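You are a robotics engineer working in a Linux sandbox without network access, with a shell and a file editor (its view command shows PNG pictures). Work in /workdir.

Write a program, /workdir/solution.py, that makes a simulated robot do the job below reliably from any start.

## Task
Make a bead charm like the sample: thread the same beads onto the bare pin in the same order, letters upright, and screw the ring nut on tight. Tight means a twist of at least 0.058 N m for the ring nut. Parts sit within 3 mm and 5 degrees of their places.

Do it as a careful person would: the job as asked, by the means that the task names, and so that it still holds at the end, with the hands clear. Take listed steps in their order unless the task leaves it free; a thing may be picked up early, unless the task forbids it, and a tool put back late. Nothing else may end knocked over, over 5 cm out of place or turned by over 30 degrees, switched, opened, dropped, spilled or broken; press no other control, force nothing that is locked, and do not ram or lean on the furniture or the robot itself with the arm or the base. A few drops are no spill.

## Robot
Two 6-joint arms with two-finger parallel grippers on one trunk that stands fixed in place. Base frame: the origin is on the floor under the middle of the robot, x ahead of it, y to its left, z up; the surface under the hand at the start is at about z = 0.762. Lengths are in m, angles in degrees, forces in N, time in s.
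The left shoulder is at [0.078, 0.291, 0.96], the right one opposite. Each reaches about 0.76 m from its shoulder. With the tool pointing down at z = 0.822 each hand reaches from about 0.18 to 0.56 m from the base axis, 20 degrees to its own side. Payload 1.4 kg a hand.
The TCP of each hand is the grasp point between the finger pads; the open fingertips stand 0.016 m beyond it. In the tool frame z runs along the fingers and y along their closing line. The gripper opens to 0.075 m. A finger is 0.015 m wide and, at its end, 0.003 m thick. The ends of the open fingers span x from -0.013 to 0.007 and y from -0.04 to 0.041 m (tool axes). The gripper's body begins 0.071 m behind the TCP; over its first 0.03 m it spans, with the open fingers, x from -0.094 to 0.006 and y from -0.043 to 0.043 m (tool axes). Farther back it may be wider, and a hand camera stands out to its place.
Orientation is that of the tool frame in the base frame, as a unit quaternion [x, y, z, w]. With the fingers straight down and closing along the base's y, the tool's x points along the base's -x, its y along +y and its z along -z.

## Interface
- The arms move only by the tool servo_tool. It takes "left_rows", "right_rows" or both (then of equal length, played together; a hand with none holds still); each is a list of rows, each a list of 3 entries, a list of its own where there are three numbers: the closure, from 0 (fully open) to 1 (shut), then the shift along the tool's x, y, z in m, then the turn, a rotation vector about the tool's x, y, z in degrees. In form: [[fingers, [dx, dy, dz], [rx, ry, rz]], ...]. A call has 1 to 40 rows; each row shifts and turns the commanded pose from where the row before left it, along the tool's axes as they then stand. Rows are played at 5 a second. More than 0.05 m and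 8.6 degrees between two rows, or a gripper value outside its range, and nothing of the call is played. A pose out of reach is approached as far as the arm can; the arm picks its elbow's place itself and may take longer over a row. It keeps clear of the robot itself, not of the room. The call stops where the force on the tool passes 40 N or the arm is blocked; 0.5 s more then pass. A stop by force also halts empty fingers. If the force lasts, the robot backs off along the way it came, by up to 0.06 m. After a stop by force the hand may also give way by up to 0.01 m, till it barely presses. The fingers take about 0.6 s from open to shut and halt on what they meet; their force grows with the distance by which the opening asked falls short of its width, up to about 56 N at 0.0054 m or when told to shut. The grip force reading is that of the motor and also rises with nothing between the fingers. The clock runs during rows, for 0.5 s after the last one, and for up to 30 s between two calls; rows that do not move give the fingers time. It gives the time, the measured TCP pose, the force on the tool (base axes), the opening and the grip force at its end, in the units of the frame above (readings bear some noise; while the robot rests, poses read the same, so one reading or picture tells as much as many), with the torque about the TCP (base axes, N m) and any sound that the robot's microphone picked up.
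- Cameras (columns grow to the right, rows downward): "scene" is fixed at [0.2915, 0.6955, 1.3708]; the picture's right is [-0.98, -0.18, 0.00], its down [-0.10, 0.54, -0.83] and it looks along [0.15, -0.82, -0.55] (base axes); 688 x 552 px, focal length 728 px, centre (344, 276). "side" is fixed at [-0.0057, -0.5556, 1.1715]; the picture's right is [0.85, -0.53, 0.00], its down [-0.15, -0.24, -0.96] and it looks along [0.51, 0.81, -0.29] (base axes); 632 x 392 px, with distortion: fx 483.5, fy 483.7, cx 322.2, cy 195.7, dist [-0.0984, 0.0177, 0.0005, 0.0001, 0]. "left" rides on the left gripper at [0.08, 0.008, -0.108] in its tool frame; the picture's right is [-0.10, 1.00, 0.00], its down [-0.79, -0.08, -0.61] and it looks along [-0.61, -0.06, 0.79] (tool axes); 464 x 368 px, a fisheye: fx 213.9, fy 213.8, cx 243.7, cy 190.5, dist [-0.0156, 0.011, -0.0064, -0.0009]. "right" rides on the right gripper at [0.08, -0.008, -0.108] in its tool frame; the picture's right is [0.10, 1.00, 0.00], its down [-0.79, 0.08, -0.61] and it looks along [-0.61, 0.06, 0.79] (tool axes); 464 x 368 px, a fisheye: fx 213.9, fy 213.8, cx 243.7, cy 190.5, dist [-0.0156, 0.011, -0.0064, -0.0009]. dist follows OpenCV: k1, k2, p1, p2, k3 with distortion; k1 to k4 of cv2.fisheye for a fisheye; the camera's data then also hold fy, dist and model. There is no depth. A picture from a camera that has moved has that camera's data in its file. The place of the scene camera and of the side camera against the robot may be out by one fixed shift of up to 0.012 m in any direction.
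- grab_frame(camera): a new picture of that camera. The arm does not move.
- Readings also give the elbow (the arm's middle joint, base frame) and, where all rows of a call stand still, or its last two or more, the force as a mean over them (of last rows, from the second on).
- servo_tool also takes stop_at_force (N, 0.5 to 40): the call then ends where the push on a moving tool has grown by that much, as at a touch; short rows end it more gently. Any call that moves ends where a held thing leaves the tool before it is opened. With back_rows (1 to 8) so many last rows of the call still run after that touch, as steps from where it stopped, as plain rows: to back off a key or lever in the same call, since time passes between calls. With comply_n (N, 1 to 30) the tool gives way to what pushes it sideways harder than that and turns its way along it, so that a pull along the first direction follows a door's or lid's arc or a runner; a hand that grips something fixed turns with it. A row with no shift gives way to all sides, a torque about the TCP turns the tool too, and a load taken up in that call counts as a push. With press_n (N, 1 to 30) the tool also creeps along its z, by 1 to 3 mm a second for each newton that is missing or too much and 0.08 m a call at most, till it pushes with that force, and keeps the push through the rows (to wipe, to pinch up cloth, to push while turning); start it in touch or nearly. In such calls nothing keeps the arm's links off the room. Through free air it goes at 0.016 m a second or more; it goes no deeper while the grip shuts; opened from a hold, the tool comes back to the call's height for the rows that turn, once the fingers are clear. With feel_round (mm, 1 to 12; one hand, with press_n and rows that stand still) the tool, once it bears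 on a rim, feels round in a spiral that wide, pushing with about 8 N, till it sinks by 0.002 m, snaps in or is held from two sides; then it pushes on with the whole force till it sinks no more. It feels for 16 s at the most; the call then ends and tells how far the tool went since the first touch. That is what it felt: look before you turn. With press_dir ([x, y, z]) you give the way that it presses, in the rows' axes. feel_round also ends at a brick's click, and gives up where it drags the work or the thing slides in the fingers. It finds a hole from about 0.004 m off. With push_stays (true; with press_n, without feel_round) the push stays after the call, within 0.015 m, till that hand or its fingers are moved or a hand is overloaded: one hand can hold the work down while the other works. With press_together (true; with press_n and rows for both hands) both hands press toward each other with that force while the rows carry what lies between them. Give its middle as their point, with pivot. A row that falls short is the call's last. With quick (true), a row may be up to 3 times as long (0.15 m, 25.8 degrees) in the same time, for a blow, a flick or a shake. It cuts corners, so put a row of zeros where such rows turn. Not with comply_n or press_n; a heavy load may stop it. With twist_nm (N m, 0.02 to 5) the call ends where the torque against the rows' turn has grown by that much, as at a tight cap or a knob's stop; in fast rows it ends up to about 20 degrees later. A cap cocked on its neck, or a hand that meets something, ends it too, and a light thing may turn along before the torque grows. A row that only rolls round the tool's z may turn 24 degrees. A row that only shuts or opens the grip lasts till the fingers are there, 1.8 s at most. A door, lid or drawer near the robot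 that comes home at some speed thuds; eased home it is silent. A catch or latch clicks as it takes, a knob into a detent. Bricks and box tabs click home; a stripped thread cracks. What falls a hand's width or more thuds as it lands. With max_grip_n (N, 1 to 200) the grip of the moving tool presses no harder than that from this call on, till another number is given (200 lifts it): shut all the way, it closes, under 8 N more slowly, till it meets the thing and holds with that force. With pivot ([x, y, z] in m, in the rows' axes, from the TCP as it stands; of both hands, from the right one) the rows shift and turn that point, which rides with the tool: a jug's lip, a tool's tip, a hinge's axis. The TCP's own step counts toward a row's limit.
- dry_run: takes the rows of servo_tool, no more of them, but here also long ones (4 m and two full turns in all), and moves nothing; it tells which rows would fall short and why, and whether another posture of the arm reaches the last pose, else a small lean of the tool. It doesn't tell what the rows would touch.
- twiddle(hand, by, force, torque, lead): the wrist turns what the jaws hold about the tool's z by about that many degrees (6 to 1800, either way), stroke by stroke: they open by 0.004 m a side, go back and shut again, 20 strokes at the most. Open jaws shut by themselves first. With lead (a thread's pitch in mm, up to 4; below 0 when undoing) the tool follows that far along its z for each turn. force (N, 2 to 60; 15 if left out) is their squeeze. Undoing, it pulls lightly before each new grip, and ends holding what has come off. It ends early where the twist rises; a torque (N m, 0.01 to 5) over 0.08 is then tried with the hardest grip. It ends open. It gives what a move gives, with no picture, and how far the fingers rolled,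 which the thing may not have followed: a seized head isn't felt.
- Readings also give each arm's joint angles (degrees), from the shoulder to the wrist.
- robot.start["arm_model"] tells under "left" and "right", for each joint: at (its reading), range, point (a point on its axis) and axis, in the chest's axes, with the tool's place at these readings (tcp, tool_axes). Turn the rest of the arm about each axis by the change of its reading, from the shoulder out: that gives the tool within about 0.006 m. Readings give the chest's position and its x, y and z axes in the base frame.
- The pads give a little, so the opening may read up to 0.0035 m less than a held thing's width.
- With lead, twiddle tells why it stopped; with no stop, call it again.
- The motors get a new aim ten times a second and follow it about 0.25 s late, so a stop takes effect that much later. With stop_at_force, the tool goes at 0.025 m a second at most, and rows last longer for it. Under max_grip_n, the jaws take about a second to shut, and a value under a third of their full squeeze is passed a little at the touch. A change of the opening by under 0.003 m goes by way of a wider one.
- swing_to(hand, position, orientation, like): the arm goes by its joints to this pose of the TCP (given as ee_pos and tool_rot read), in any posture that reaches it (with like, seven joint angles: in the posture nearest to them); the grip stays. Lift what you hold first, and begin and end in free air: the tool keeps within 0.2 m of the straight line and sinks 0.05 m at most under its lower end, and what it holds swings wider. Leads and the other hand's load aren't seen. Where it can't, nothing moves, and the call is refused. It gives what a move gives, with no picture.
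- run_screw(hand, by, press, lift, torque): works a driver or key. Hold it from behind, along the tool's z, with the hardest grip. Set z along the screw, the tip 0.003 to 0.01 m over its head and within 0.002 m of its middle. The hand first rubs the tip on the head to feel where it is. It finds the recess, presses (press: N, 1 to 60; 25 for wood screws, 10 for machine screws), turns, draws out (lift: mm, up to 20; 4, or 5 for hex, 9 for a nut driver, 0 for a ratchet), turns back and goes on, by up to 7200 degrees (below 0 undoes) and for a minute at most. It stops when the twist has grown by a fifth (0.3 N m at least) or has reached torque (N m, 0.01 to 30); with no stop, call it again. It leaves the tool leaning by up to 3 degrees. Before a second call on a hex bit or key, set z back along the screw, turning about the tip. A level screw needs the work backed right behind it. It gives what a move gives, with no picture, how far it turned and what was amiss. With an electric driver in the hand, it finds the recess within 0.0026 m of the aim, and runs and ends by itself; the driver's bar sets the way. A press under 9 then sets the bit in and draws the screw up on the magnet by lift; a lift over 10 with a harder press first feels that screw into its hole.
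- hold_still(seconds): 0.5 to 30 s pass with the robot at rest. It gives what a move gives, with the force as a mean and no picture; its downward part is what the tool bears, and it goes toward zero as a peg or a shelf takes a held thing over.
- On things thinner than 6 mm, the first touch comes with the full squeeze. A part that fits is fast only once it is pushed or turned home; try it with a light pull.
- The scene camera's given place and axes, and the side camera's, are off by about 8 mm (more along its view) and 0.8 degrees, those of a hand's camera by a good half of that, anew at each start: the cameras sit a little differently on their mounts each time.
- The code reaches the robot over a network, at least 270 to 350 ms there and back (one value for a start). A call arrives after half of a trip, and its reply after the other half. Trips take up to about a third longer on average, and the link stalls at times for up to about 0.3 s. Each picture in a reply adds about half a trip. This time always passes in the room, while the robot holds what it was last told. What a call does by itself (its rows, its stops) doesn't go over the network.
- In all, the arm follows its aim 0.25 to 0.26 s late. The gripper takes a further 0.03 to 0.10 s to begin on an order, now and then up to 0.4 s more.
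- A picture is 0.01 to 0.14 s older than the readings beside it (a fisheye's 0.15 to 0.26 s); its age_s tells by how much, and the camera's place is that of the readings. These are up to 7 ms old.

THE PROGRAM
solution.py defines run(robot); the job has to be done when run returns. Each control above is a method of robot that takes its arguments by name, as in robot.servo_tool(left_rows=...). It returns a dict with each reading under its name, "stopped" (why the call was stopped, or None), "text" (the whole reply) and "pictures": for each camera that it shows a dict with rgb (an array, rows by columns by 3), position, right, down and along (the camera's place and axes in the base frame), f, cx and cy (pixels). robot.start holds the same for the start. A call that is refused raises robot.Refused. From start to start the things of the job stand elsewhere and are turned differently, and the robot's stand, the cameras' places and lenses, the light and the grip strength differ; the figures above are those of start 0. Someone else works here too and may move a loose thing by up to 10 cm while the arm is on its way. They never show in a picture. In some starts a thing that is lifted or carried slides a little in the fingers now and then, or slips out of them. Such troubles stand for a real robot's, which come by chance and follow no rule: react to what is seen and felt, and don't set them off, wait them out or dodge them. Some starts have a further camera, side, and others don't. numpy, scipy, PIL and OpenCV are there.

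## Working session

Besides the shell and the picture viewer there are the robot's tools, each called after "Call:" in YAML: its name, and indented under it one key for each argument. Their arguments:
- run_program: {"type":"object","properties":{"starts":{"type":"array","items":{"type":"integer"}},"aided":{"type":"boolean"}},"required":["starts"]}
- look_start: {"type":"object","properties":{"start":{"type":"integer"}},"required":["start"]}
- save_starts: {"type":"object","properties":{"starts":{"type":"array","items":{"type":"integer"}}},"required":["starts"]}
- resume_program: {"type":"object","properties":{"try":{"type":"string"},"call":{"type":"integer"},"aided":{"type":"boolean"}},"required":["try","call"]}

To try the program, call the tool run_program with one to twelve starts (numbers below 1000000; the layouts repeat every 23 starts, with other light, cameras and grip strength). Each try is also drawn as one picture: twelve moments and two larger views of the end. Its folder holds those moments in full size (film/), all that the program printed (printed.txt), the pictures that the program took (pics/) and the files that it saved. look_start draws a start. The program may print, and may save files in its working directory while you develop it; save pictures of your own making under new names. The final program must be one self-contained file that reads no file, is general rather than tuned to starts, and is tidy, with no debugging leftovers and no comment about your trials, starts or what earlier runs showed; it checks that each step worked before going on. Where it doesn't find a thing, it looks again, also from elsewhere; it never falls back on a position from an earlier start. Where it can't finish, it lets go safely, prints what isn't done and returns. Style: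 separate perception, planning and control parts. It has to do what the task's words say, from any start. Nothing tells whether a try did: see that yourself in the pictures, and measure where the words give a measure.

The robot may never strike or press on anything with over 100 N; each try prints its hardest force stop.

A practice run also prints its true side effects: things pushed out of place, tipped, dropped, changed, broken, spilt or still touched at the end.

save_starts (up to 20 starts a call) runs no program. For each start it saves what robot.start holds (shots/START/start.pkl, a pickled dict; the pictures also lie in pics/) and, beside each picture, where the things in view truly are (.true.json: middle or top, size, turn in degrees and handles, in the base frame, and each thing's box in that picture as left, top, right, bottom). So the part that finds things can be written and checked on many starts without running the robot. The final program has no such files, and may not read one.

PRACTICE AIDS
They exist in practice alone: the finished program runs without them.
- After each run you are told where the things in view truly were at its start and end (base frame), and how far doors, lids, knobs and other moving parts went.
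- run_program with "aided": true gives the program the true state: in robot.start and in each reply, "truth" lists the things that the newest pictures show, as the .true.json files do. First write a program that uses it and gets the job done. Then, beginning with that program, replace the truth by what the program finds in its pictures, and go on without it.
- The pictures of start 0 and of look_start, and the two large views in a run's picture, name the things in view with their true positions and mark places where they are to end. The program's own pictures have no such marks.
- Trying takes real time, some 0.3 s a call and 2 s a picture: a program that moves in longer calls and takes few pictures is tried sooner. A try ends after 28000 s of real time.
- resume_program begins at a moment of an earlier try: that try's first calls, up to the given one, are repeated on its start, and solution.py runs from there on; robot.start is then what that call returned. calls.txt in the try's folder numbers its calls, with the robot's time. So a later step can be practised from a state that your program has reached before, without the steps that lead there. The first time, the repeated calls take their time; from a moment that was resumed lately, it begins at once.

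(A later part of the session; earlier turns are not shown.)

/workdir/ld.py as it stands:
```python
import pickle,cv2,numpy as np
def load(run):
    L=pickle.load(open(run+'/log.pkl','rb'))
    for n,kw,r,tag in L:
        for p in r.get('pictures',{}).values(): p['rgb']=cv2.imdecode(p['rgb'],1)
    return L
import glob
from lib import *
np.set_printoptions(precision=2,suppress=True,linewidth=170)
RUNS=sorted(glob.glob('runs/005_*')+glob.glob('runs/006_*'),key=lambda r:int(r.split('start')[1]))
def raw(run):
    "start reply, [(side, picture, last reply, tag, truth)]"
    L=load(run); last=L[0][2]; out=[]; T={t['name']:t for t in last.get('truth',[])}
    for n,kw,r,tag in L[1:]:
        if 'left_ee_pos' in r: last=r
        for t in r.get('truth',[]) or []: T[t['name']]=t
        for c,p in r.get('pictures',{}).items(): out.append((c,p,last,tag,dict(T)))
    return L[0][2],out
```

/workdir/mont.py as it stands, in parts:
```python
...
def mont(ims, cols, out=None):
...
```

```bash
cd /workdir; cat src/30_gauge.py; cat src/24_match.py
```

```text
# ======================================================================================
# Perception: the arms' true poses and the landmarks' places, from all pictures together
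# ======================================================================================

class ArmModel:
    """How a hand's true pose follows from its joint readings.

    The errors are: joint offsets, joint flex under gravity, a turn and a shift of the tool, and a shift of the base.
    """
    SPREAD = np.r_[[2.5] * 6, 0.01, 0.3, 0.4, 0.8, 0.8, 0.8, [0.7] * 3, [1.5 * MM] * 3, MM, MM, 3 * MM]
    PLAY = np.array([0.10, 0.10, 0.12, 0.20, 0.20, 0.25])

    def __init__(self, linkage, mount, slots):
        self.linkage, self.mount, self.slots = linkage, mount, slots
        self.errors = np.zeros(len(self.SPREAD))

    def _bent(self, joints):
        return self.errors[:6] + self.errors[6:12] * self.linkage.gravity_torques(joints)

    def _tool_error(self):
        return Pose(self.errors[15:18], from_rotvec(self.errors[12:15]))

    def chain(self, joints, play=0.0):
        tool, pivots, axes = self.linkage.chain(joints + self._bent(joints) + play)
        return (tool @ self._tool_error()).shifted(self.errors[18:]), pivots + self.errors[18:], axes

    def hand(self, joints, play=0.0):
        return self.chain(joints, play)[0]

    def joints(self, hand, play=0.0):
        """The readings at which the hand truly has this pose."""
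        true = self.linkage.joints(hand.shifted(-self.errors[18:]) @ self._tool_error().inverse()) - play
        return true - self._bent(true - self._bent(true))


@dataclass(eq=False)
class Landmark:
    slots: np.ndarray
    place: np.ndarray
    expected: np.ndarray
    spread: np.ndarray


@dataclass(eq=False)
class Shot:
    """A picture with the readings at which it was taken and what has been recognised in it."""
    arm: ArmModel
    view: View
    joints: np.ndarray
    play: np.ndarray
    sightings: dict = field(default_factory=dict)
    fitted: set = field(default_factory=set)
    key: object = field(default_factory=object)

    @cached_property
    def blobs(self):
        return find_blobs(self.view)

    @property
    def hand(self):
        return self.arm.hand(self.joints, self.play)

    def refresh(self):
        self.view.pose = self.hand @ self.arm.mount
        self.view.hide_hand(self.arm.mount)

    def sight(self, landmark, point, across, along=np.inf):
        """Note that the landmark shows at this point in the camera's axes, give or take so much."""
        weights = shortest_turn(UP, point).T / np.array([across, across, along])[:, None]
        self.sightings[landmark] = point, weights


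class Gauge:
    """Least-squares adjustment of the arms' errors and the landmarks' places."""

    def __init__(self):
        self.size, self.arms, self.landmarks, self.equations = 0, [], [], {}

    def _slots(self, count):
        self.size += count
        return np.arange(self.size - count, self.size)

    def add_arm(self, linkage, mount):
        self.arms.append(ArmModel(linkage, mount, self._slots(len(ArmModel.SPREAD))))
        return self.arms[-1]

    def add_landmark(self, place, spread):
        self.landmarks.append(Landmark(self._slots(3), np.array(place), np.array(place), np.array(spread)))
        return self.landmarks[-1]

    def adjust(self, shots, tolerances=(6, 3, 2)):
        """Work the given shots in anew, doubting sightings that are off by more than so many spreads."""
        for tolerance in tolerances:
            plays = [(shot, self._linearise(shot, tolerance)) for shot in shots]
            values = self._solve()
            for shot, play in plays:
                shot.play = play(values)
        for shot in shots:
            shot.refresh()

    def _solve(self):
        matrix, vector = np.zeros((self.size, self.size)), np.zeros(self.size)
        for arm in self.arms:
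            matrix[arm.slots, arm.slots] = arm.SPREAD ** -2
        for mark in self.landmarks:
            weights = 1 / (mark.spread ** 2 + (mark.place - mark.expected) ** 2 / 2)
            matrix[mark.slots, mark.slots], vector[mark.slots] = weights, weights * mark.expected
        for slots, block, part in self.equations.values():
            matrix[np.ix_(slots, slots)] += block
            vector[slots] += part
        values = np.linalg.solve(matrix, vector)
        for arm in self.arms:
            arm.errors = values[arm.slots]
        for mark in self.landmarks:
            mark.place = values[mark.slots]
        return values

    def _linearise(self, shot, tolerance):
        """Store the shot's normal equations with its joint play eliminated; gives a function for that play."""
        arm, marks = shot.arm, list(shot.sightings)
        if not marks:
            self.equations.pop(shot.key, None)
            return lambda values: shot.play
        hand, pivots, axes = arm.chain(shot.joints, shot.play)
        camera = hand @ arm.mount
        places = np.array([mark.place for mark in marks])
        points, weights = (np.array(column) for column in zip(*shot.sightings.values()))
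        misfit = np.einsum("nij,nj->ni", weights, camera.inverse().apply(places) - points)
        trust = (1 + np.sum(misfit ** 2, axis=1) / tolerance ** 2) ** -0.5
        by_place = weights @ camera.R.T * trust[:, None, None]
        axes, pivots = np.vstack([axes, hand.R.T]), np.vstack([pivots, np.tile(hand.p, (3, 1))])
        by_turn = -np.einsum("nij,nkj->nik", by_place, np.cross(np.radians(axes), places[:, None] - pivots))
        by_play = by_turn[..., :6].reshape(-1, 6)
        slopes = np.hstack([by_play, by_play * arm.linkage.gravity_torques(shot.joints), by_turn[..., 6:].reshape(-1, 3),
                            -(by_place @ hand.R).reshape(-1, 3), -by_place.reshape(-1, 3), block_diag(*by_place)])
        wanted = slopes @ np.r_[arm.errors, places.ravel()] + by_play @ shot.play - (misfit * trust[:, None]).ravel()
        firmness = np.linalg.inv(np.eye(len(wanted)) + (by_play * arm.PLAY ** 2) @ by_play.T)
        slots = np.concatenate([arm.slots] + [mark.slots for mark in marks])
        self.equations[shot.key] = slots, slopes.T @ firmness @ slopes, slopes.T @ firmness @ wanted
        return lambda values: arm.PLAY ** 2 * (by_play.T @ firmness @ (wanted - slopes @ values[slots]))


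# ======================================================================================
# Perception: a part's pose, by drawing the part and matching the drawing to a picture
# ======================================================================================

@dataclass(eq=False)
class Match:
    """A fitted pose; `cost` ranks fits in one patch, `gain` is the share of the part's contrast that is explained."""
    kind: Kind
    pose: Pose
    cost: float = np.inf
    gain: float = 0.0
    off_colour: float = 0.0

    @property
    def belief(self):
        return self.gain / (1 + (self.off_colour / 0.3) ** 4)


def by_cost(match):
    return match.cost


class Patch:
    """The window of a picture in which a part of some hue is sought, with the ground behind the part filled in."""
    GAMMA, BLUR, INK = 2.2, 1.0, 0.08
    OUTLIER, NOISE = 0.12, 0.3

    def __init__(self, view, centre, radius, hue):
        self.view, self.blur = view, self.BLUR
        middle, size = view.project(centre), radius * view.scale(centre)
        limits = np.array(view.clear.shape[::-1]) - 1
        low, high = (np.clip(middle + side * (size + 6), 0, limits).astype(int) for side in (-1, 1))
        self.window = np.s_[low[1]:high[1] + 1, low[0]:high[0] + 1]
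        self.grid = np.dstack(np.mgrid[self.window][::-1]).astype(np.float32)
        self.offsets = np.float32((self.grid - middle) / size)
        self.near = view.shows(self.grid) & (np.linalg.norm(self.offsets, axis=-1) < 1 + 2 / size)
        light = view.rgb[self.window] ** self.GAMMA
        self.exposure = light.mean() + 1
        self.light = light / self.exposure
        likeness = view.likeness(hue, self.window) * self.near * view.clear[self.window]
        self.colour = unit(np.tensordot(likeness ** 2 * np.exp(-3 * np.sum(self.offsets ** 2, axis=-1)), self.light) + 1e-6)
        like = likeness > 0.5
        if hue in ("black", "white"):
            like &= ~ndimage.binary_propagation(like & grown(~self.near, 1), mask=like)
        own = grown(like, 2) | (np.linalg.norm(self.offsets, axis=-1) * radius < 13.5 * MM)
        self._cut_out(ndimage.binary_fill_holes(own), self.near)

    def _cut_out(self, hidden, matched):
        nearest = ndimage.distance_transform_edt(hidden, return_distances=False, return_indices=True)
        filled = cv2.GaussianBlur(self.light[tuple(nearest)], (0, 0), 0.8)
        self.ground = np.where(hidden[..., None], filled, self.light)[matched]
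        self.pixels, self.colours = self.grid[matched], self.light[matched]
        self.weights = (cv2.GaussianBlur(self.light, (0, 0), 1)[matched].mean(1, keepdims=True) + 0.05) ** -0.5 / self.GAMMA
        u, v = self.offsets[matched].T
        self.shading = np.stack([np.ones_like(u), u, v, u * u, u * v, v * v], axis=1)

    def tighten(self, match, margin=2.5):
        """Take the ground from just outside a match's outline."""
        outside = self._outside(match.kind.shape, match.pose, self.grid.reshape(-1, 2)).min(0).reshape(self.near.shape)
        self._cut_out(outside < margin, self.near & (outside < margin + 2))

    @staticmethod
    def _beyond(polygons, pixels):
        """How far each pixel lies outside each convex polygon, and the polygons' least widths."""
        normals = unit(np.roll(polygons, -1, axis=1) - polygons)[..., ::-1] * (1, -1)
        normals *= np.sign(np.sum((polygons - polygons.mean(1, keepdims=True)) * normals, axis=-1, keepdims=True))
        offsets = np.sum(polygons * normals, axis=-1, keepdims=True)
        widths = (offsets - normals @ polygons.transpose(0, 2, 1)).max(-1).min(-1)
        return (np.float32(normals) @ pixels.T - np.float32(offsets)).max(1), np.float32(widths)[:, None]

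    def _outside(self, shape, pose, pixels):
        """How far each pixel lies outside each piece of the shape."""
        outlines = [cv2.convexHull(np.float32(self.view.project(pose.apply(piece)))) for piece in shape.pieces]
        distances = [self._beyond(outline.reshape(1, -1, 2).astype(float), pixels)[0][0] for outline in outlines]
        if shape.wire is not None:
            x, y = np.float32(self.view.project(pose.apply(shape.wire))).T[..., None]
            nearest = np.sqrt(((x - pixels[:, 0]) ** 2 + (y - pixels[:, 1]) ** 2).min(0))
            distances.append(nearest - WIRE_RADIUS * self.view.scale(pose.p))
        return np.float32(distances)

    def _cover(self, outside):
        x = outside / np.float32(self.blur)
        return 0.5 - 0.5 * np.tanh(x * (0.798 + 0.0357 * x * x))

    def _marks(self, marks, pose):
        """The cover of each of the marks that face the camera."""
        eye, covers = pose.inverse().apply(self.view.pose.p), []
        for normal, polygons in marks:
            if normal @ (eye - polygons[0, 0]) > 0:
                beyond, widths = self._beyond(self.view.project(pose.apply(polygons)), self.pixels)
                covers.append((self._cover(beyond) - self._cover(beyond + widths)).sum(0))
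        return covers

    def _paint(self, kind, pose):
        """The part's cover of each pixel, and the picture as the drawing best gives it."""
        outside = self._outside(kind.shape, pose, self.pixels)
        cover, pieces = self._cover(outside.min(0)), self._cover(outside)
        pieces *= cover / (pieces.sum(0) + 1e-6)
        shading = self.shading[:, :3 if kind.shape is CUBE else 6]
        lit = np.column_stack([piece[:, None] * shading for piece in pieces] + self._marks(kind.shape.faces, pose))
        ink = np.minimum(sum(self._marks(kind.dark_marks, pose), np.zeros_like(cover)), 1)
        layers = np.column_stack([lit * (1 - (1 - self.INK) * ink)[:, None], cover]).astype(float)
        tints = np.vstack([np.tile(self.colour, (lit.shape[1], 1)), unit(np.ones(3))])
        behind = (1 - cover)[:, None] * self.ground
        weighted = (layers * self.weights ** 2).T
        firmness = np.diag(np.r_[np.full(lit.shape[1], 0.02), 0.3 * cover.sum() + 1])
        amounts = np.linalg.solve(weighted @ layers * (tints @ tints.T) + firmness,
                                  np.sum(weighted @ (self.colours - behind) * tints, axis=1))
        return cover, behind + np.maximum(layers @ (amounts[:, None] * tints), 0)

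    def _robust(self, errors):
        errors = errors * self.weights
        return errors * (1 + np.sum(errors ** 2, axis=1, keepdims=True) / self.OUTLIER ** 2) ** -0.25 / self.NOISE

    def misfit(self, kind, pose):
        return self._robust(self.colours - self._paint(kind, pose)[1]).ravel()

    def cost(self, kind, pose):
        return np.sum(self.misfit(kind, pose) ** 2)

    def scan(self, kind, pose, reach):
        """The pose that fits best within a reach, or within a pair of them along the picture's right and down."""
        camera = self.view.pose.R
        across = (shortest_turn(camera[:, 2], pose.p - self.view.pose.p) @ camera).T[:2]
        stride = 2 / self.view.scale(pose.p)
        marks = np.arange(-(np.max(reach) // stride), np.max(reach) // stride + 1) * stride
        shifts = [shift @ across for shift in product(marks, repeat=2) if norm(np.divide(shift, reach)) <= 1]
        return min(map(pose.shifted, shifts), key=lambda trial: self.cost(kind, trial))

    def refine(self, kind, guess, shift, tilt, start=None, rounds=6):
        """Fit the pose, taking the guess as good to `shift` along and to `tilt` about its own axes."""
        spread = np.r_[shift * np.ones(3), tilt * np.array([1, 1, not kind.shape.is_round]), 0.1]
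        steps = np.diag([0.1 * MM] * 3 + [0.5] * 3 + [0.03])[spread > 0]

        def pose_at(change):
            self.blur = np.clip(self.BLUR + change[6], 0.6, 1.5)
            return guess @ Pose(change[:3], from_rotvec(change[3:6]))

        def errors(change):
            return np.r_[self.misfit(kind, pose_at(change)), change / np.maximum(spread, 1e-9)]

        start = start or guess
        change = np.r_[guess.inverse().apply(start.p), to_rotvec(guess.R.T @ start.R), 0] * (spread > 0)
        now = errors(change)
        for _ in range(rounds):
            slopes = np.stack([errors(change + one) - now for one in steps], axis=1)
            move = -np.linalg.solve(slopes.T @ slopes, slopes.T @ now) @ steps
            trials = [(errors(change + share * move), change + share * move) for share in (0.5, 1.3, 3)]
            better, moved = min(trials, key=lambda trial: trial[0] @ trial[0])
            settled = better @ better > now @ now - 0.1
            if better @ better < now @ now:
                now, change = better, moved
            if settled:
                break
        cover = self._paint(kind, pose_at(change))[0] ** 8
        bare = np.sum(self._robust(self.colours - self.ground) ** 2)
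        tone = tones_of((self.exposure * cover @ self.colours / (cover.sum() + 1e-6)) ** (1 / self.GAMMA))
        off_colour = norm((tone - self.view.wood_tone - COLOURS[kind.colour])[:2])
        return Match(kind, pose_at(change), now @ now, 1 - now @ now / (bare + 1e-6), off_colour)


def resting_turns(shape):
    """The ways in which a shape may lie, from pairs of a tilt and the period of its heading."""
    ways = {CUBE: ((0, 90), (20, 360), (180, 90), (90, 360)), NUT: ((0, 180), (90, 360)), BARREL: ((0, 1), (90, 180)),
            DISC: ((0, 1), (25, 360), (90, 180)), ROUND: ((0, 1), (45, 360), (90, 180))}[shape]
    stride = 30 if shape in (DISC, ROUND) else 15
    return [turn(UP, azimuth) @ turn(EX, tilt) for tilt, period in ways for azimuth in range(0, period, stride)]


def lookalike_turns(shape):
    """Turns in a shape's own axes that leave its outline much the same."""
    if shape is NUT:
        return list(turn(UP, np.arange(0, 180, 30)))
    return [*turn(EX, (0, 90, 180, 270)), *turn(EY, (90, 270))] if shape in (CUBE, ROUND) else [np.eye(3)]


def stood_up(R):
    """The upright turn that keeps the heading of the most level of a part's axes."""
    return turn(UP, heading(R[:, 0] if abs(R[2, 0]) < 0.7 else R[:, 1]))


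def come_to_rest(shape, R):
    """The nearest turn in which a shape rests on level ground."""
    up = R[2]
    if shape is CUBE:
        resting = np.sign(up) * (np.abs(up) == np.abs(up).max())
    elif shape is DISC or abs(up[2]) > (0.85 if shape is ROUND else 0.6):
        resting = np.sign(up[2]) * UP
    else:
        resting = up if shape is ROUND else unit(up * (1, 1, 0))
    return shortest_turn(R @ resting, UP) @ R


def centred_on_hue(view, hue, point):
    """The point, moved across the line of sight to the middle of the nearest patch of the hue."""
    pixel, size = view.project(point), 11 * MM * view.scale(point)
    window = tuple(slice(max(int(middle - 3 * size), 0), max(int(middle + 3 * size), 0)) for middle in pixel[::-1])
    pixels = np.dstack(np.indices(view.clear.shape)[::-1])[window].reshape(-1, 2)
    likeness = (view.likeness(hue, window) * view.clear[window]).ravel()
    for _ in range(6):
        weights = likeness * np.exp(-np.sum((pixels - pixel) ** 2, axis=1) ** 2 / (1.3 * size) ** 4)
        pixel = (weights @ pixels + pixel) / (weights.sum() + 1)
    only_lit_top_shows = hue == "white"
    return view.pose.apply(view.rays(pixel) * norm(point - view.pose.p)) - 3 * MM * UP * only_lit_top_shows


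def recognise(view, kinds, near, tries=5):
    """For each of some kinds of one hue its best match, however it lies, to the thing near a point; best first."""
    hue = HUES[kinds[0].colour]
    centre = centred_on_hue(view, hue, near)
    patch = Patch(view, centre, max(kind.shape.radius for kind in kinds) + 4 * MM, hue)
    drafts = []
    for kind in kinds:
        middle = centre if kind.shape is NUT else patch.scan(kind, Pose(centre), 4.5 * MM).p
        poses = sorted((Pose(middle - R @ kind.shape.centroid, R) for R in resting_turns(kind.shape)), key=partial(patch.cost, kind))
        draft = min((patch.refine(kind, patch.scan(kind, pose, 2.5 * MM), 4 * MM, 15, rounds=3) for pose in poses[:tries]), key=by_cost)
        turned = [Pose(draft.pose.p, draft.pose.R @ R) for R in lookalike_turns(kind.shape)]
        drafts.append([patch.refine(kind, pose, 4 * MM, 15, rounds=2) for pose in turned])
    patch.tighten(min(sum(drafts, []), key=by_cost))
    return sorted((min((patch.refine(draft.kind, draft.pose, 4 * MM, 15) for draft in sorted(own, key=by_cost)[:3]), key=by_cost)
                   for own in drafts), key=lambda match: -match.belief)


def track(view, kind, guess, reach, tilt, turns=(np.eye(3),)):
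    """The best match near a guess, which may be off by any of some turns in its own axes."""
    patch = Patch(view, guess.p, kind.shape.radius + reach + MM, HUES[kind.colour])
    found = patch.scan(kind, guess, reach)
    drafts = sorted((patch.refine(kind, Pose(found.p, found.R @ R), 3 * MM, tilt, rounds=3) for R in turns), key=by_cost)
    patch.tighten(drafts[0])
    return min((patch.refine(kind, draft.pose, 2 * MM, tilt) for draft in drafts[:3]), key=by_cost)


def on_sight_line(view, point, expected, spread):
    """Of the places that look the same as a point, the likeliest for something expected elsewhere."""
    ray, wanted = (point - view.pose.p) / spread, (expected - view.pose.p) / spread
    return view.pose.p + ray * spread * (ray @ wanted) / (ray @ ray)


def see_held(shot, kind, inside, doubt_turn=False):
    """The pose in the tool's axes of a held part that was last at `inside`; between the pads it can only slide and swivel."""
    shape, last, reach = kind.shape, shot.hand @ inside, 8 * MM
    patch = Patch(shot.view, last.p, shape.radius + reach, HUES[kind.colour])

    def fit(pose, swivel, rounds=6):
        is_closing = np.abs(shot.hand.R[:, 1] @ pose.R) > 0.7
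        return patch.refine(kind, pose, np.where(is_closing, 0.7, 2) * MM, np.where(is_closing, swivel, 0), rounds=rounds)

    draft = fit(patch.scan(kind, last, (MM, reach)), 15)
    patch.tighten(draft)
    kept, swivelled = fit(Pose(draft.pose.p, last.R), 0), fit(draft.pose, 15)
    has_swivelled = angle_between(last.axis, swivelled.pose.axis) > 8 and swivelled.cost < 0.55 * kept.cost
    match = swivelled if has_swivelled else kept
    if doubt_turn and kind.letter:
        other = min((fit(Pose(match.pose.p, match.pose.R @ R), 0) for R in lookalike_turns(shape)), key=by_cost)
        match = other if other.cost < 0.8 * match.cost - 3 else match
    if match.belief < 0.4:
        return inside
    handle = on_sight_line(shot.view, match.pose.apply(shape.handle), last.apply(shape.handle), np.array([1, 1, 2.5]))
    return shot.hand.inverse() @ Pose(handle - match.pose.R @ shape.handle, match.pose.R)


def find_pin_tip(view, expected, reach, headroom=5 * MM):
    """Where the pin ends, near an expected point, and how clearly (0 to 1) its two edges show.

    The picture is resampled in the upright plane through the point, so that the pin is an upright band.
    """
    cell, length = 0.25 * MM, 26 * MM
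    if norm(expected - view.pose.p) > 0.35 or unit(view.pose.p - expected)[2] > 0.85:
        return expected, 0.0
    sideways = unit(np.cross(UP, expected - view.pose.p))
    xs, zs = np.arange(-reach - 5 * MM, reach + 5 * MM, cell), np.arange(-reach - length, reach + headroom, cell)
    points = expected + xs[:, None] * sideways + zs[:, None, None] * UP
    pixels = view.project(points)
    strip = np.log(sample(view.rgb, pixels) + 20)
    pixel = 1 / view.scale(expected) / cell
    across, upward = (np.linalg.norm(ndimage.gaussian_filter(strip, (0.7 * pixel, 0.4 * pixel, 0), order=order), axis=-1) * pixel
                      for order in ((0, 1, 0), (1, 0, 0)))
    across, upward = (view.is_clear(pixels) * slope / (slope + 0.08) for slope in (across, upward))
    half = round(PIN_RADIUS / cell)

    def aside(image, cells):
        return np.roll(image, cells, axis=1), np.roll(image, -cells, axis=1)

    band = np.minimum(*aside(across, half)) - 0.5 * np.minimum(*aside(across, half + round(2.5 * pixel)))
    end = ndimage.uniform_filter1d(upward, half, axis=1) - np.minimum(*aside(upward, 2 * half))
    sums = np.cumsum(band, axis=0)

    def mean_below(distance):
        return (sums - np.roll(sums, round(distance / cell), axis=0)) * cell / distance

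    score = mean_below(length) + 0.6 * mean_below(4 * MM) - 0.6 * mean_below(-headroom) + 0.3 * end
    off = np.hypot(xs, zs[:, None]) / reach
    best = np.unravel_index(np.argmax(np.where(off < 1, score - 0.1 * off ** 2, -1)), score.shape)
    far_rim = THREAD_RADIUS * np.tan(np.arcsin(unit(view.pose.p - expected)[2]))
    return points[best] - far_rim * UP, score[best]
```

```bash
cd /workdir; cat dev/trace.py; cat rp.py; cat pv.py; cat cl.py; ls runs | tail -5; ls runs/020_start2 | head -20
```

```text
import time as _time, traceback as _tb
_f = open('notes.txt', 'w')
TAP = None; JOB = None; _stack = []
def _fmt(x):
    if isinstance(x, np.ndarray): return ','.join('%.1f' % v for v in x.ravel())
    if isinstance(x, (float, np.floating)): return '%.2f' % x
    return str(x)
def say(*a): print(*map(_fmt, a), file=_f, flush=True)
def now(): return max(r.get('t', 0) for _, _, r, _ in TAP.log[-3:])
def tru(kind):
    t = TAP.truth.get(str(kind)); return t
def tc(kind):
    t = tru(kind); return np.array(t['centre']) if t else np.full(3, np.nan)
def tys(kind):
    t = tru(kind); return 'y%.0f t%.0f' % (t['yaw'], t['tilt']) if t else ''
def ttip(): return np.r_[tc('charm pin')[:2], PIN_TIP_Z]
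def tilt_of(R): return np.degrees(np.arccos(np.clip(R[2, 2], -1, 1)))
def wrapfn(owner, name, after=None, before=None, tag=False):
    f = owner[name] if isinstance(owner, dict) else getattr(owner, name)
    def g(*a, **k):
        if tag: _stack.append(name); TAP.tag = '/'.join(_stack)
        if before: before(*a, **k)
        try: r = f(*a, **k)
        except (Setback, Unfinished) as e:
            if not getattr(e, 'told', 0): say('!!', name, type(e).__name__, e); e.told = 1
            raise
        finally:
            if tag: _stack.pop(); TAP.tag = '/'.join(_stack)
        if after: after(r, *a, **k)
        return r
    if isinstance(owner, dict): owner[name] = g
    else: setattr(owner, name, g)
G = globals()
def _surveyed(r, job):
    sc = job.scene; say('survey t', now(), 'tip', (sc.tip.place - ttip())[:2] * 1e3, ''.join(k.letter or k.colour[0] for k in job.order), 'things', len(sc.things), 'missing', [str(k) for k in job.order + [RING_NUT] if not sc.find(k)])
def _grasp(g, arms, sc, th, like=None):
    say(' plan', 'LR'[arms.index(g.arm)], 'az %.0f lean %.0f eff %.0f cost %.1f' % (azimuth_of(g.pose), np.degrees(np.arcsin(g.pose.R[2, 0] * -1)), lean_against(right_way_up(th.kind.shape, g.pose.inverse() @ th.pose).axis), g.cost), 'at', th.pose.p * 1e3, 'err', (th.pose.p - tc(th.kind)) * 1e3, 'y%.0f t%.0f' % (heading(th.R[:, 0]), tilt_of(th.R)), '/', tys(th.kind), 'B', th.belief)
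_last = {}
def _held(r, shot, kind, inside, doubt=False):
    m = _fits[1:3]; P = shot.hand @ r
    if r is inside or norm(r.p - inside.p) > 1.2 * MM or angle_between(r.axis, inside.axis) > 3 or doubt:
        say('  held', 'UNSEEN' if r is inside else (r.p - inside.p) * 1e3, 'turn %.0f t%.0f' % (angle_between(r.axis, inside.axis), tilt_of(P.R)), '/', tys(kind), 'B', m[0].belief, 'cost', np.array([f.cost for f in _fits[1:]]).round(), 'ang %.0f' % angle_between(m[0].pose.axis, m[1].pose.axis), 'op', shot.view.opening * 1e3)
_fits = []
wrapfn(Patch, 'refine', lambda r, *a, **k: _fits.append(r))
def _relerr(job, hand):
    "believed minus true place of the load against the tip: depth, side, up"
    ld = hand.load; e = ((hand.pose @ ld.inside).p - job.scene.tip.place) - (tc(ld.kind) - ttip())
    return turn(UP, -azimuth_of(hand.pose)) @ e * 1e3
def _hover(r, job, hand, az, h, reach=0): say('  hover %.0f %.0f' % (az, h * 1e3), r, 'clar', _last.get('tip', 0), 'err', _relerr(job, hand), tys(hand.load.kind))
def _depth(r, job, hand):
    k = hand.load.kind; say('   depth', r * 1e3, 'true', (PIN_TIP_Z - tc(k)[2] + k.shape.height / 2) * 1e3, 'off', turn(UP, -azimuth_of(hand.pose))[:2, :2] @ (tc(k) - tc('charm pin'))[:2] * 1e3, 'pin', tys('charm pin'))
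def _ring(r, job, hand, az): say('  ring az %.0f ring %.0f' % (az, r % 180), '/ %.0f' % (tru(RING_NUT)['yaw'] % 180 if tru(RING_NUT) else -1), 'z', job.nut_height * 1e3, tc(RING_NUT)[2] * 1e3, 'B', _last['track'].belief)
def _twist(r, job, hand, by, speed, tq): say('  twist by %.0f' % by, 'end %.0f' % azimuth_of(hand.pose), 'op', _last['op'], hand.opening * 1e3, 'F', hand.reply[hand.side + '_grasp_force'], (r or '')[:70][28:])
wrapfn(Job, 'survey', _surveyed, tag=True)
wrapfn(Job, 'add', before=lambda job, k: say('==', k, 't', now(), 'cpu %.0f' % _time.process_time()))
for _n in ('approach', 'pick', 'thread', 'drop_bead', 'start_nut', 'tighten', 'check_charm', 'travel', 'check_load'): wrapfn(Job, _n, tag=_n not in ('travel', 'check_load'))
for _n in ('set_down', 'recover', 'look_at', 'sweep', 'jog'): wrapfn(Job, _n, before=lambda *a, n=_n: 'survey' in _stack[:1] and n == 'sweep' or say(' >', n), tag=True)
wrapfn(G, 'plan_grasp', _grasp)
def _route(r, arm, ob, start, goal, op, load=None):
    path = np.vstack([np.linspace(a, b, 30) for a, b in zip([start] + r, r)]); g = np.minimum(*[x[:, 0] for x in ob.arm_gaps(arm, path, op, load)])
    if g.min() < min(0.025, 0.8 * g[0], 0.8 * g[-1]): say('  ROUTE', len(r), np.array([g[0], g.min(), g[-1]]) * 1e3)
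wrapfn(G, 'plan_route', _route)
wrapfn(G, 'track', lambda r, *a, **k: _last.update(track=r))
wrapfn(G, 'find_pin_tip', lambda r, *a, **k: _last.update(tip=r[1]))
wrapfn(G, 'see_held', _held, lambda *a, **k: _fits.clear())
wrapfn(G, 'stack_evidence', lambda r, v, k, f: say('  stack', r, 'true z', tc(k)[2] * 1e3, tys(k)))
wrapfn(G, 'read_stack', lambda r, *a: say(' read', ''.join(k.letter or k.colour[0] for k in r[0]), r[1]))
wrapfn(G, 'plan_strokes', lambda r, *a: say(' range', np.array(r)))
wrapfn(Scene, 'inspect', lambda r, sc, shot, th: th in sc.things or say(' gone'))
wrapfn(Scene, 'follow_up', lambda r, sc, shot, th: say('  follow', r, 'err', (th.pose.p - tc(th.kind)) * 1e3, 'y%.0f t%.0f' % (heading(th.R[:, 0]), tilt_of(th.R)), 'B', _last['track'].belief))
wrapfn(HoleSearch, 'best', lambda r, s: say('  aim', np.array([norm(r) * 1e3])))
wrapfn(Job, 'hover', _hover, tag=True)
wrapfn(Job, 'depth_on_pin', _depth, tag=True)
wrapfn(Job, 'face_ring', _ring, tag=True)
wrapfn(Job, 'twist', _twist, before=lambda job, hand, *a: _last.update(op=hand.opening * 1e3))
_run = run
def run(robot):
    global TAP
    TAP = Tap(robot)
    try: _run(TAP)
    except Exception: say(_tb.format_exc()); print(_tb.format_exc()[-900:])
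    finally: say('end t', now(), 'calls', len(TAP.log), 'cpu %.0f' % _time.process_time()); TAP.save()
"""replay a logged run through the present code"""
import os,sys,pickle,numpy as np,cv2
from ld import load
class End(BaseException): pass
class Replay:
    class Refused(Exception): pass
    def __init__(s,run,pics=10**9):
        s.L=load(run); s.start=s.L[0][2]; s.i=0; s.pics=pics
    def _next(s,name):
        if s.i+1>=len(s.L): raise End()
        if s.L[s.i+1][0]!=name:
            if name=='servo_tool': return next(r for n,_,r,_ in s.L[s.i::-1] if n!='grab_frame')
            while s.i+1<len(s.L) and s.L[s.i+1][0]!=name: s.i+=1
            print('out of step',s.i); return s._next(name)
        s.i+=1; return s.L[s.i][2]
    def servo_tool(s,**k): return s._next('servo_tool')
    def hold_still(s,**k): return s._next('hold_still')
    def grab_frame(s,**k):
        if s.pics<=0: raise End()
        s.pics-=1; return s._next('grab_frame')
def replay(run,pics=10**9,hook=None):
    R=Replay('/workdir/runs/'+run,pics); sys.path.insert(0,'/workdir'); os.makedirs('/tmp/rp',exist_ok=True); os.chdir('/tmp/rp')
    import solution as S
    S.Tap.save=lambda s:None; init=S.Job.__init__
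    def new(j,r): init(j,r); S.JOB=j
    S.Job.__init__=new
    if hook: hook(S)
    try: S.run(R)
    except End: pass
    os.chdir('/workdir'); return S
"""pv.py RUN tagfilter first count [crop] : montage of logged pictures"""
import sys; from ld import *; from mont import mont
run='runs/'+sys.argv[1]; st,P=raw(run); sel=[(i,p,tag) for i,(c,p,r,tag,T) in enumerate(P) if sys.argv[2] in tag]
a=int(sys.argv[3]); sel=sel[a:][:int(sys.argv[4])]; ims=[]
for i,p,tag in sel:
    im=p['rgb'][::-1,::-1,::-1].copy()
    if len(sys.argv)>5: im=cv2.resize(im[120:250,155:285],None,fx=2,fy=2,interpolation=cv2.INTER_CUBIC)
    cv2.putText(im,'%d %s'%(i,tag[-22:]),(2,12),0,.4,(0,255,0)); ims.append(im)
mont(ims,6 if len(sys.argv)>5 else 3,'v/a.png')
"""cl.py RUN first last: calls"""
import sys; from ld import *
L=load('runs/'+sys.argv[1]); st=L[0][2]
for i,(n,kw,r,tag) in enumerate(L):
    if not int(sys.argv[2])<=i<int(sys.argv[3]): continue
    if n=='servo_tool':
        s='right' if 'right_rows' in kw else 'left'; P=read_pose(r,s); link=Linkage(np.array(st['chest position'])+(0.06,0.3*SIDES[s],0))
        print(i,tag[-14:],s[0],len(kw[s+'_rows']),(P.p*1e3).round(1),link.joints(P).round().astype(int),r[s+'_contact_force'],'%.1f'%(r[s+'_opening']*1e3),r['stopped'] or '')
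    else: print(i,'pic')
016_start4
017_start4
018_start4
019_start1
020_start2
calls.txt
film
film.png
log.pkl
notes.txt
pics
printed.txt
solution.py
```

```bash
cd /workdir; grep -n -A45 "== green" runs/020_start2/notes.txt | cut -c1-170 | head -50; python pv.py 020_start2 "approach" 4 9
```

```text
53:== green letter bead t 238.50 cpu 69
54- plan L az 24 lean -20 eff -20 cost 79.3 at 498.2,-96.3,772.7 err -6.8,7.7,1.7 y-156 t0 / y-145 t0 B 0.64
55- gone
56- > look_at
57- > sweep
58-!! travel Setback the arm was held back
59- > recover
60- > look_at
61- > sweep
62- > sweep
63- plan L az 28 lean -20 eff -20 cost 76.0 at 500.2,-98.2,771.2 err -4.8,5.8,0.2 y-152 t0 / y-145 t0 B 0.66
64- plan R az 42 lean 5 eff 165 cost 116.5 at 502.4,-98.6,773.7 err -2.6,5.4,2.7 y41 t160 / y-145 t0 B 0.65
65-!! travel Setback the arm was held back
66- > recover
67- plan R az 42 lean 5 eff 165 cost 110.5 at 502.4,-98.6,773.7 err -2.6,5.4,2.7 y41 t160 / y-145 t0 B 0.65
68- plan L az 37 lean -25 eff -25 cost 88.8 at 499.9,-97.7,771.0 err -5.1,6.3,-0.0 y37 t0 / y-145 t0 B 0.93
69- plan R az -47 lean 5 eff -178 cost 131.2 at 500.5,-96.5,772.5 err -4.5,7.5,1.5 y-47 t165 / y-145 t0 B 0.86
70- plan L az 37 lean -25 eff -25 cost 85.8 at 499.6,-95.8,771.0 err -5.4,8.2,-0.0 y37 t0 / y-145 t0 B 0.90
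71- plan R az -44 lean 5 eff -177 cost 121.8 at 501.8,-97.1,772.8 err -3.2,6.9,1.8 y46 t165 / y-145 t0 B 0.81
72- plan L az 38 lean -25 eff -25 cost 89.8 at 500.1,-96.4,771.0 err -4.9,7.6,-0.0 y38 t0 / y-145 t0 B 0.91
73- plan L az 40 lean -25 eff 155 cost 113.3 at 500.9,-96.6,771.0 err -4.1,7.4,-0.0 y-50 t180 / y-145 t0 B 0.91
74-  follow False err -4.0,7.3,-0.0 y-50 t180 B 0.11
75-!! pick Setback the green letter bead is no longer between the fingers
76- > recover
77- plan L az 40 lean -25 eff 155 cost 110.6 at 501.0,-96.7,771.0 err -4.0,7.3,-0.0 y-50 t180 / y-145 t0 B 0.91
78- gone
79- > look_at
80- > sweep
81-  ROUTE 1 -8.2,-8.2,343.1
82- > sweep
83- plan L az 31 lean -20 eff -20 cost 71.6 at 501.3,-99.5,771.1 err -3.7,4.5,0.1 y-149 t0 / y-145 t0 B 0.63
84- plan R az -45 lean 5 eff -177 cost 130.1 at 501.3,-96.9,772.2 err -3.7,7.1,1.2 y45 t165 / y-145 t0 B 0.61
85-  ROUTE 1 250.8,-4.1,-3.6
86- plan L az 37 lean -25 eff -25 cost 82.6 at 500.2,-96.5,771.0 err -4.8,7.5,-0.0 y37 t0 / y-145 t0 B 0.91
87- plan R az -43 lean 10 eff 9 cost 86.5 at 501.6,-95.9,772.0 err -3.4,8.1,1.0 y47 t10 / y-145 t0 B 0.88
88-  ROUTE 3 264.8,4.2,7.5
89- plan L az 39 lean -25 eff -25 cost 87.1 at 500.4,-96.3,771.0 err -4.6,7.7,-0.0 y39 t0 / y-145 t0 B 0.91
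90-  ROUTE 3 8.2,3.5,265.2
91- plan L az 41 lean -25 eff 145 cost 119.4 at 501.7,-97.7,772.7 err -3.3,6.3,1.7 y41 t170 / y-145 t0 B 0.85
92-  follow False err -3.3,6.3,1.7 y41 t170 B 0.04
93-!! pick Setback the green letter bead is no longer between the fingers
94- > recover
95- plan L az 41 lean -25 eff 145 cost 117.2 at 501.7,-97.7,772.7 err -3.3,6.3,1.7 y41 t170 / y-145 t0 B 0.85
96- gone
97- > look_at
98- > sweep
```

View /workdir/runs/020_start2/film.png

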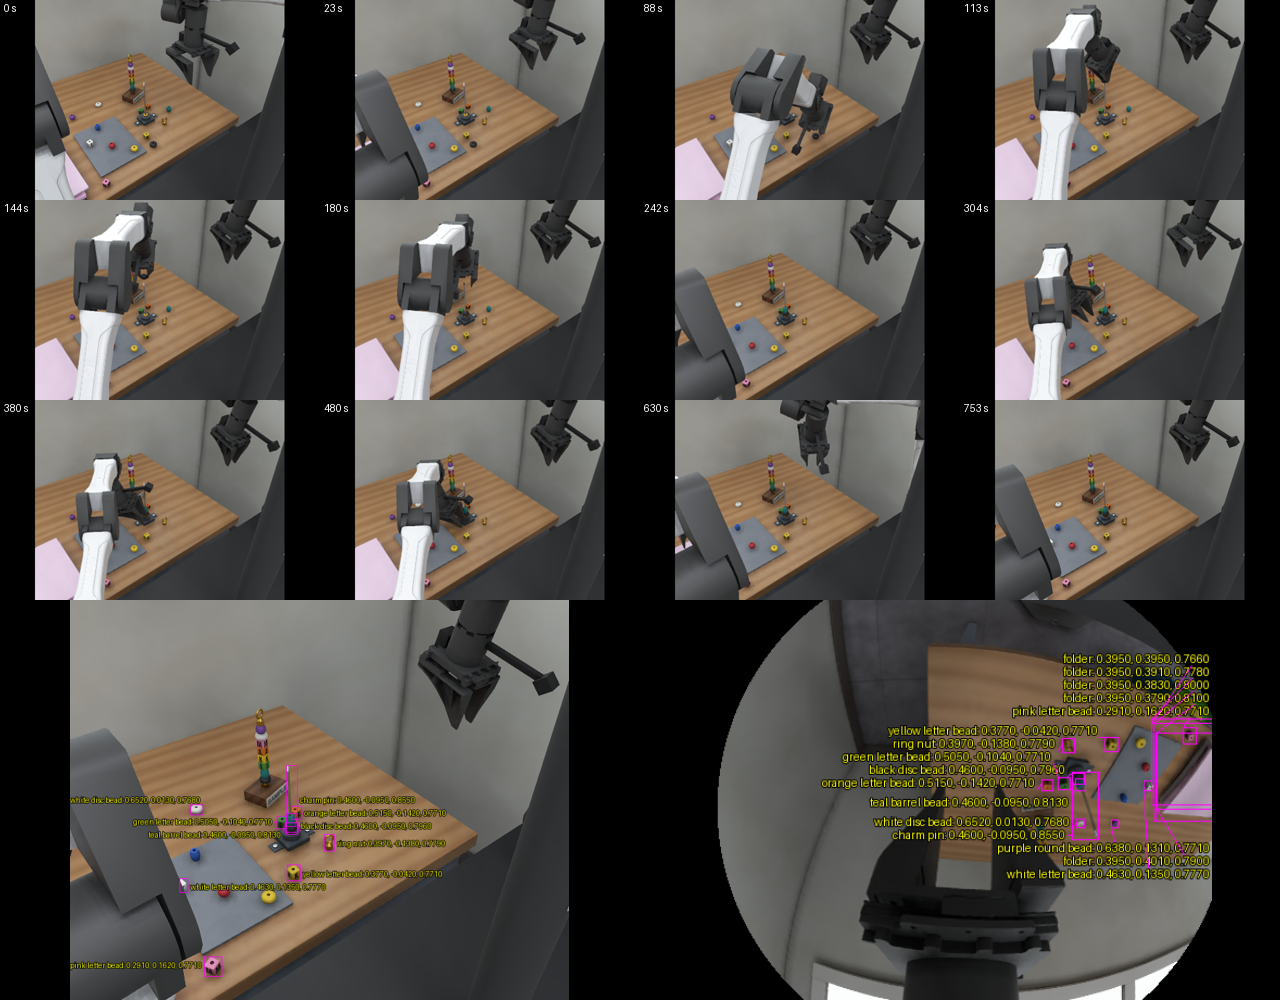

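```bash
cd /workdir; ls shots | tr '\n' ' '; ls shots/2 shots/2/pics; python - <<'E'
import json,glob
d=json.load(open(glob.glob('shots/2/pics/*scene*true.json')[0]))
for t in (d if isinstance(d,list) else d.get('things',d)): print(t)
E
cat t3.py; cat dev/log.py
```

```text
0 1 10 11 12 13 14 15 16 17 18 19 2 20 21 22 23 24 25 26 27 28 29 3 30 31 32 33 34 35 36 37 38 39 4 5 6 7 8 9 shots/2:
pics
start.pkl

shots/2/pics:
000_left.json
000_left.png
000_left.true.json
000_right.json
000_right.png
000_right.true.json
000_scene.json
000_scene.png
000_scene.true.json
000_side.json
000_side.png
000_side.true.json
{'name': 'black disc bead', 'centre': [0.334, -0.04, 0.768], 'size': [0.026, 0.025, 0.012], 'yaw': 70.0, 'tilt': 0, 'foot_top_z': [0.762, 0.774], 'box': [316, 389, 337, 408]}
{'name': 'teal barrel bead', 'centre': [0.447, -0.199, 0.773], 'size': [0.019, 0.018, 0.022], 'yaw': 154.0, 'tilt': 0, 'foot_top_z': [0.762, 0.784], 'box': [362, 292, 375, 310]}
{'name': 'green letter bead', 'centre': [0.505, -0.104, 0.771], 'size': [0.018, 0.018, 0.018], 'yaw': -145.0, 'tilt': 0, 'foot_top_z': [0.762, 0.78], 'box': [285, 298, 301, 315]}
{'name': 'yellow letter bead', 'centre': [0.381, -0.043, 0.771], 'size': [0.018, 0.018, 0.018], 'yaw': 80.0, 'tilt': 0, 'foot_top_z': [0.762, 0.78], 'box': [298, 364, 316, 385]}
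{'name': 'orange letter bead', 'centre': [0.515, -0.142, 0.771], 'size': [0.018, 0.018, 0.018], 'yaw': 102.0, 'tilt': 0, 'foot_top_z': [0.762, 0.78], 'box': [305, 284, 319, 302]}
{'name': 'pink letter bead', 'centre': [0.291, 0.162, 0.771], 'size': [0.018, 0.018, 0.018], 'yaw': 28.0, 'tilt': 0, 'foot_top_z': [0.762, 0.78], 'box': [185, 492, 209, 519]}
{'name': 'white disc bead', 'centre': [0.652, 0.013, 0.768], 'size': [0.026, 0.025, 0.012], 'yaw': -157.0, 'tilt': 0, 'foot_top_z': [0.762, 0.774], 'box': [166, 282, 183, 296]}
{'name': 'purple round bead', 'centre': [0.638, 0.131, 0.771], 'size': [0.022, 0.021, 0.019], 'yaw': -120.0, 'tilt': 0, 'foot_top_z': [0.762, 0.781], 'box': [95, 316, 111, 331]}
{'name': 'ring nut', 'centre': [0.397, -0.138, 0.779], 'size': [0.023, 0.016, 0.035], 'yaw': -104.0, 'tilt': 0, 'foot_top_z': [0.762, 0.797], 'box': [350, 323, 364, 346]}
{'name': 'folder', 'centre': [0.395, 0.379, 0.81], 'size': [0.32, 0.24, 0.008], 'yaw': -88.0, 'tilt': 0, 'foot_top_z': [0.806, 0.814], 'box': [82, 417, 149, 545]}
{'name': 'folder', 'centre': [0.395, 0.383, 0.8], 'size': [0.32, 0.24, 0.012], 'yaw': -93.0, 'tilt': 0, 'foot_top_z': [0.794, 0.806], 'box': [109, 527, 143, 552]}
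{'name': 'folder', 'centre': [0.395, 0.401, 0.79], 'size': [0.32, 0.24, 0.008], 'yaw': -85.0, 'tilt': 0, 'foot_top_z': [0.786, 0.794]}
{'name': 'folder', 'centre': [0.395, 0.391, 0.778], 'size': [0.32, 0.24, 0.016], 'yaw': -92.0, 'tilt': 0, 'foot_top_z': [0.77, 0.786]}
{'name': 'folder', 'centre': [0.395, 0.395, 0.766], 'size': [0.32, 0.24, 0.008], 'yaw': -87.0, 'tilt': 0, 'foot_top_z': [0.762, 0.77]}
{'name': 'charm pin', 'centre': [0.46, -0.095, 0.855], 'size': [0.018, 0.021, 0.162], 'yaw': -90.0, 'tilt': 0, 'foot_top_z': [0.774, 0.936], 'box': [298, 228, 313, 323]}
{'name': 'yellow disc bead', 'centre': [0.353, 0.025, 0.774], 'size': [0.026, 0.025, 0.012], 'yaw': -90.0, 'tilt': 0, 'foot_top_z': [0.768, 0.78], 'box': [263, 401, 285, 420]}
from rp import *
import time
S=replay(sys.argv[1],12); j=S.JOB; sc=j.scene; th=sc.find(S.BEADS[0]); th.R=np.eye(3)
print('     '+' '.join('%4.0f'%(y*100) for y in np.arange(.39,-.30,-.05)))
for x in (.21,.23,.25,.28,.35,.6,.66,.7):
    row=[]
    for y in np.arange(.39,-.30,-.05):
        th.mark.place=np.array([x,y,sc.ground(np.array([x,y,0]))+.006])
        if S.look_up(sc.clutter,th.mark.place)<0: row.append('   -'); continue
        t=time.time(); g=S.plan_grasp(j.arms,sc,th); row.append('%3.0f'%g.cost+'LR'[j.arms.index(g.arm)])
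    print('%.2f'%x,' '.join(row))
print(time.time()-t)


import pickle as _pickle
np.set_printoptions(precision=4, suppress=True, linewidth=170)
class Tap:
    """records every call"""
    def __init__(s, robot):
        s._r = robot; s.start = robot.start; s.Refused = robot.Refused; s.log = [('start', {}, robot.start, '')]; s.tag = ''
        s.truth = {t['name']: t for t in robot.start.get('truth', [])}
    def __getattr__(s, name):
        f = getattr(s._r, name)
        def call(**kw):
            r = f(**kw); s.log.append((name, kw, r, s.tag))
            for t in r.get('truth', []) or []: s.truth[t['name']] = t
            return r
        return call
    def save(s):
        out = []
        for n, kw, r, tag in s.log:
            r = dict(r); r['pictures'] = {c: dict(p, rgb=cv2.imencode('.png', np.asarray(p['rgb']))[1]) for c, p in r.get('pictures', {}).items()}
            out.append((n, kw, r, tag))
        _pickle.dump(out, open('log.pkl', 'wb'))
```

```bash
cd /workdir; cat > lay.py <<'E'
import json,glob,numpy as np
def truth(k):
    T={};C=[]
    for f in glob.glob(f'shots/{k}/pics/*true.json'):
        d=json.load(open(f)); d=d if isinstance(d,list) else d['things']
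        for t in d:
            if 'bead' in t['name'] or t['name'] in('ring nut','charm pin') or 'sample' in t['name'] or 'holder' in t['name']: T[t['name']]=t
            elif t['centre'] not in [c['centre'] for c in C]: C.append(t)
    return T,C
if __name__=='__main__':
    import cv2
    names=set(); ims=[]
    for k in range(23):
        T,C=truth(k); names|=set(T)|{c['name'] for c in C}
        im=np.full((250,320,3),255,np.uint8); px=lambda p:(int(160-p[1]*330),int(250-(p[0]-.08)*330))
        for c in C:
            cv2.fillPoly(im,[np.int32([px(p) for p in cv2.boxPoints((c['centre'][:2],c['size'][:2],c['yaw']))])],(220,220,220))
        for n,t in T.items():
            col={'black':(0,0,0),'teal':(128,128,0),'green':(0,180,0),'yellow':(0,210,230),'orange':(0,128,255),'pink':(200,120,255),'white':(170,170,170),'purple':(160,0,128),'ring':(0,100,140),'charm':(0,0,255)}.get(n.split()[0],(255,0,0))
            if n in('yellow disc bead','red round bead','blue barrel bead','white letter bead'): cv2.circle(im,px(t['centre']),3,(200,200,200),1); continue
            cv2.circle(im,px(t['centre']),10 if n=='charm pin' else 4,col,1 if n=='charm pin' else -1)
        cv2.putText(im,str(k),(4,16),0,.5,(0,0,0)); cv2.rectangle(im,(0,0),(319,249),(0,0,0)); ims.append(im)
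    from mont import mont; mont(ims,5,'v/a.png'); print(names)
E
python lay.py
```

```text
{'black disc bead', 'pink letter bead', 'white disc bead', 'paste tub', 'teal barrel bead', 'white letter bead', 'green letter bead', 'blue barrel bead', 'sample charm', 'ring nut', 'folder', 'paste tub lid', 'charm pin', 'bead board', 'yellow letter bead', 'orange letter bead', 'red round bead', 'yellow disc bead', 'purple round bead'}
```

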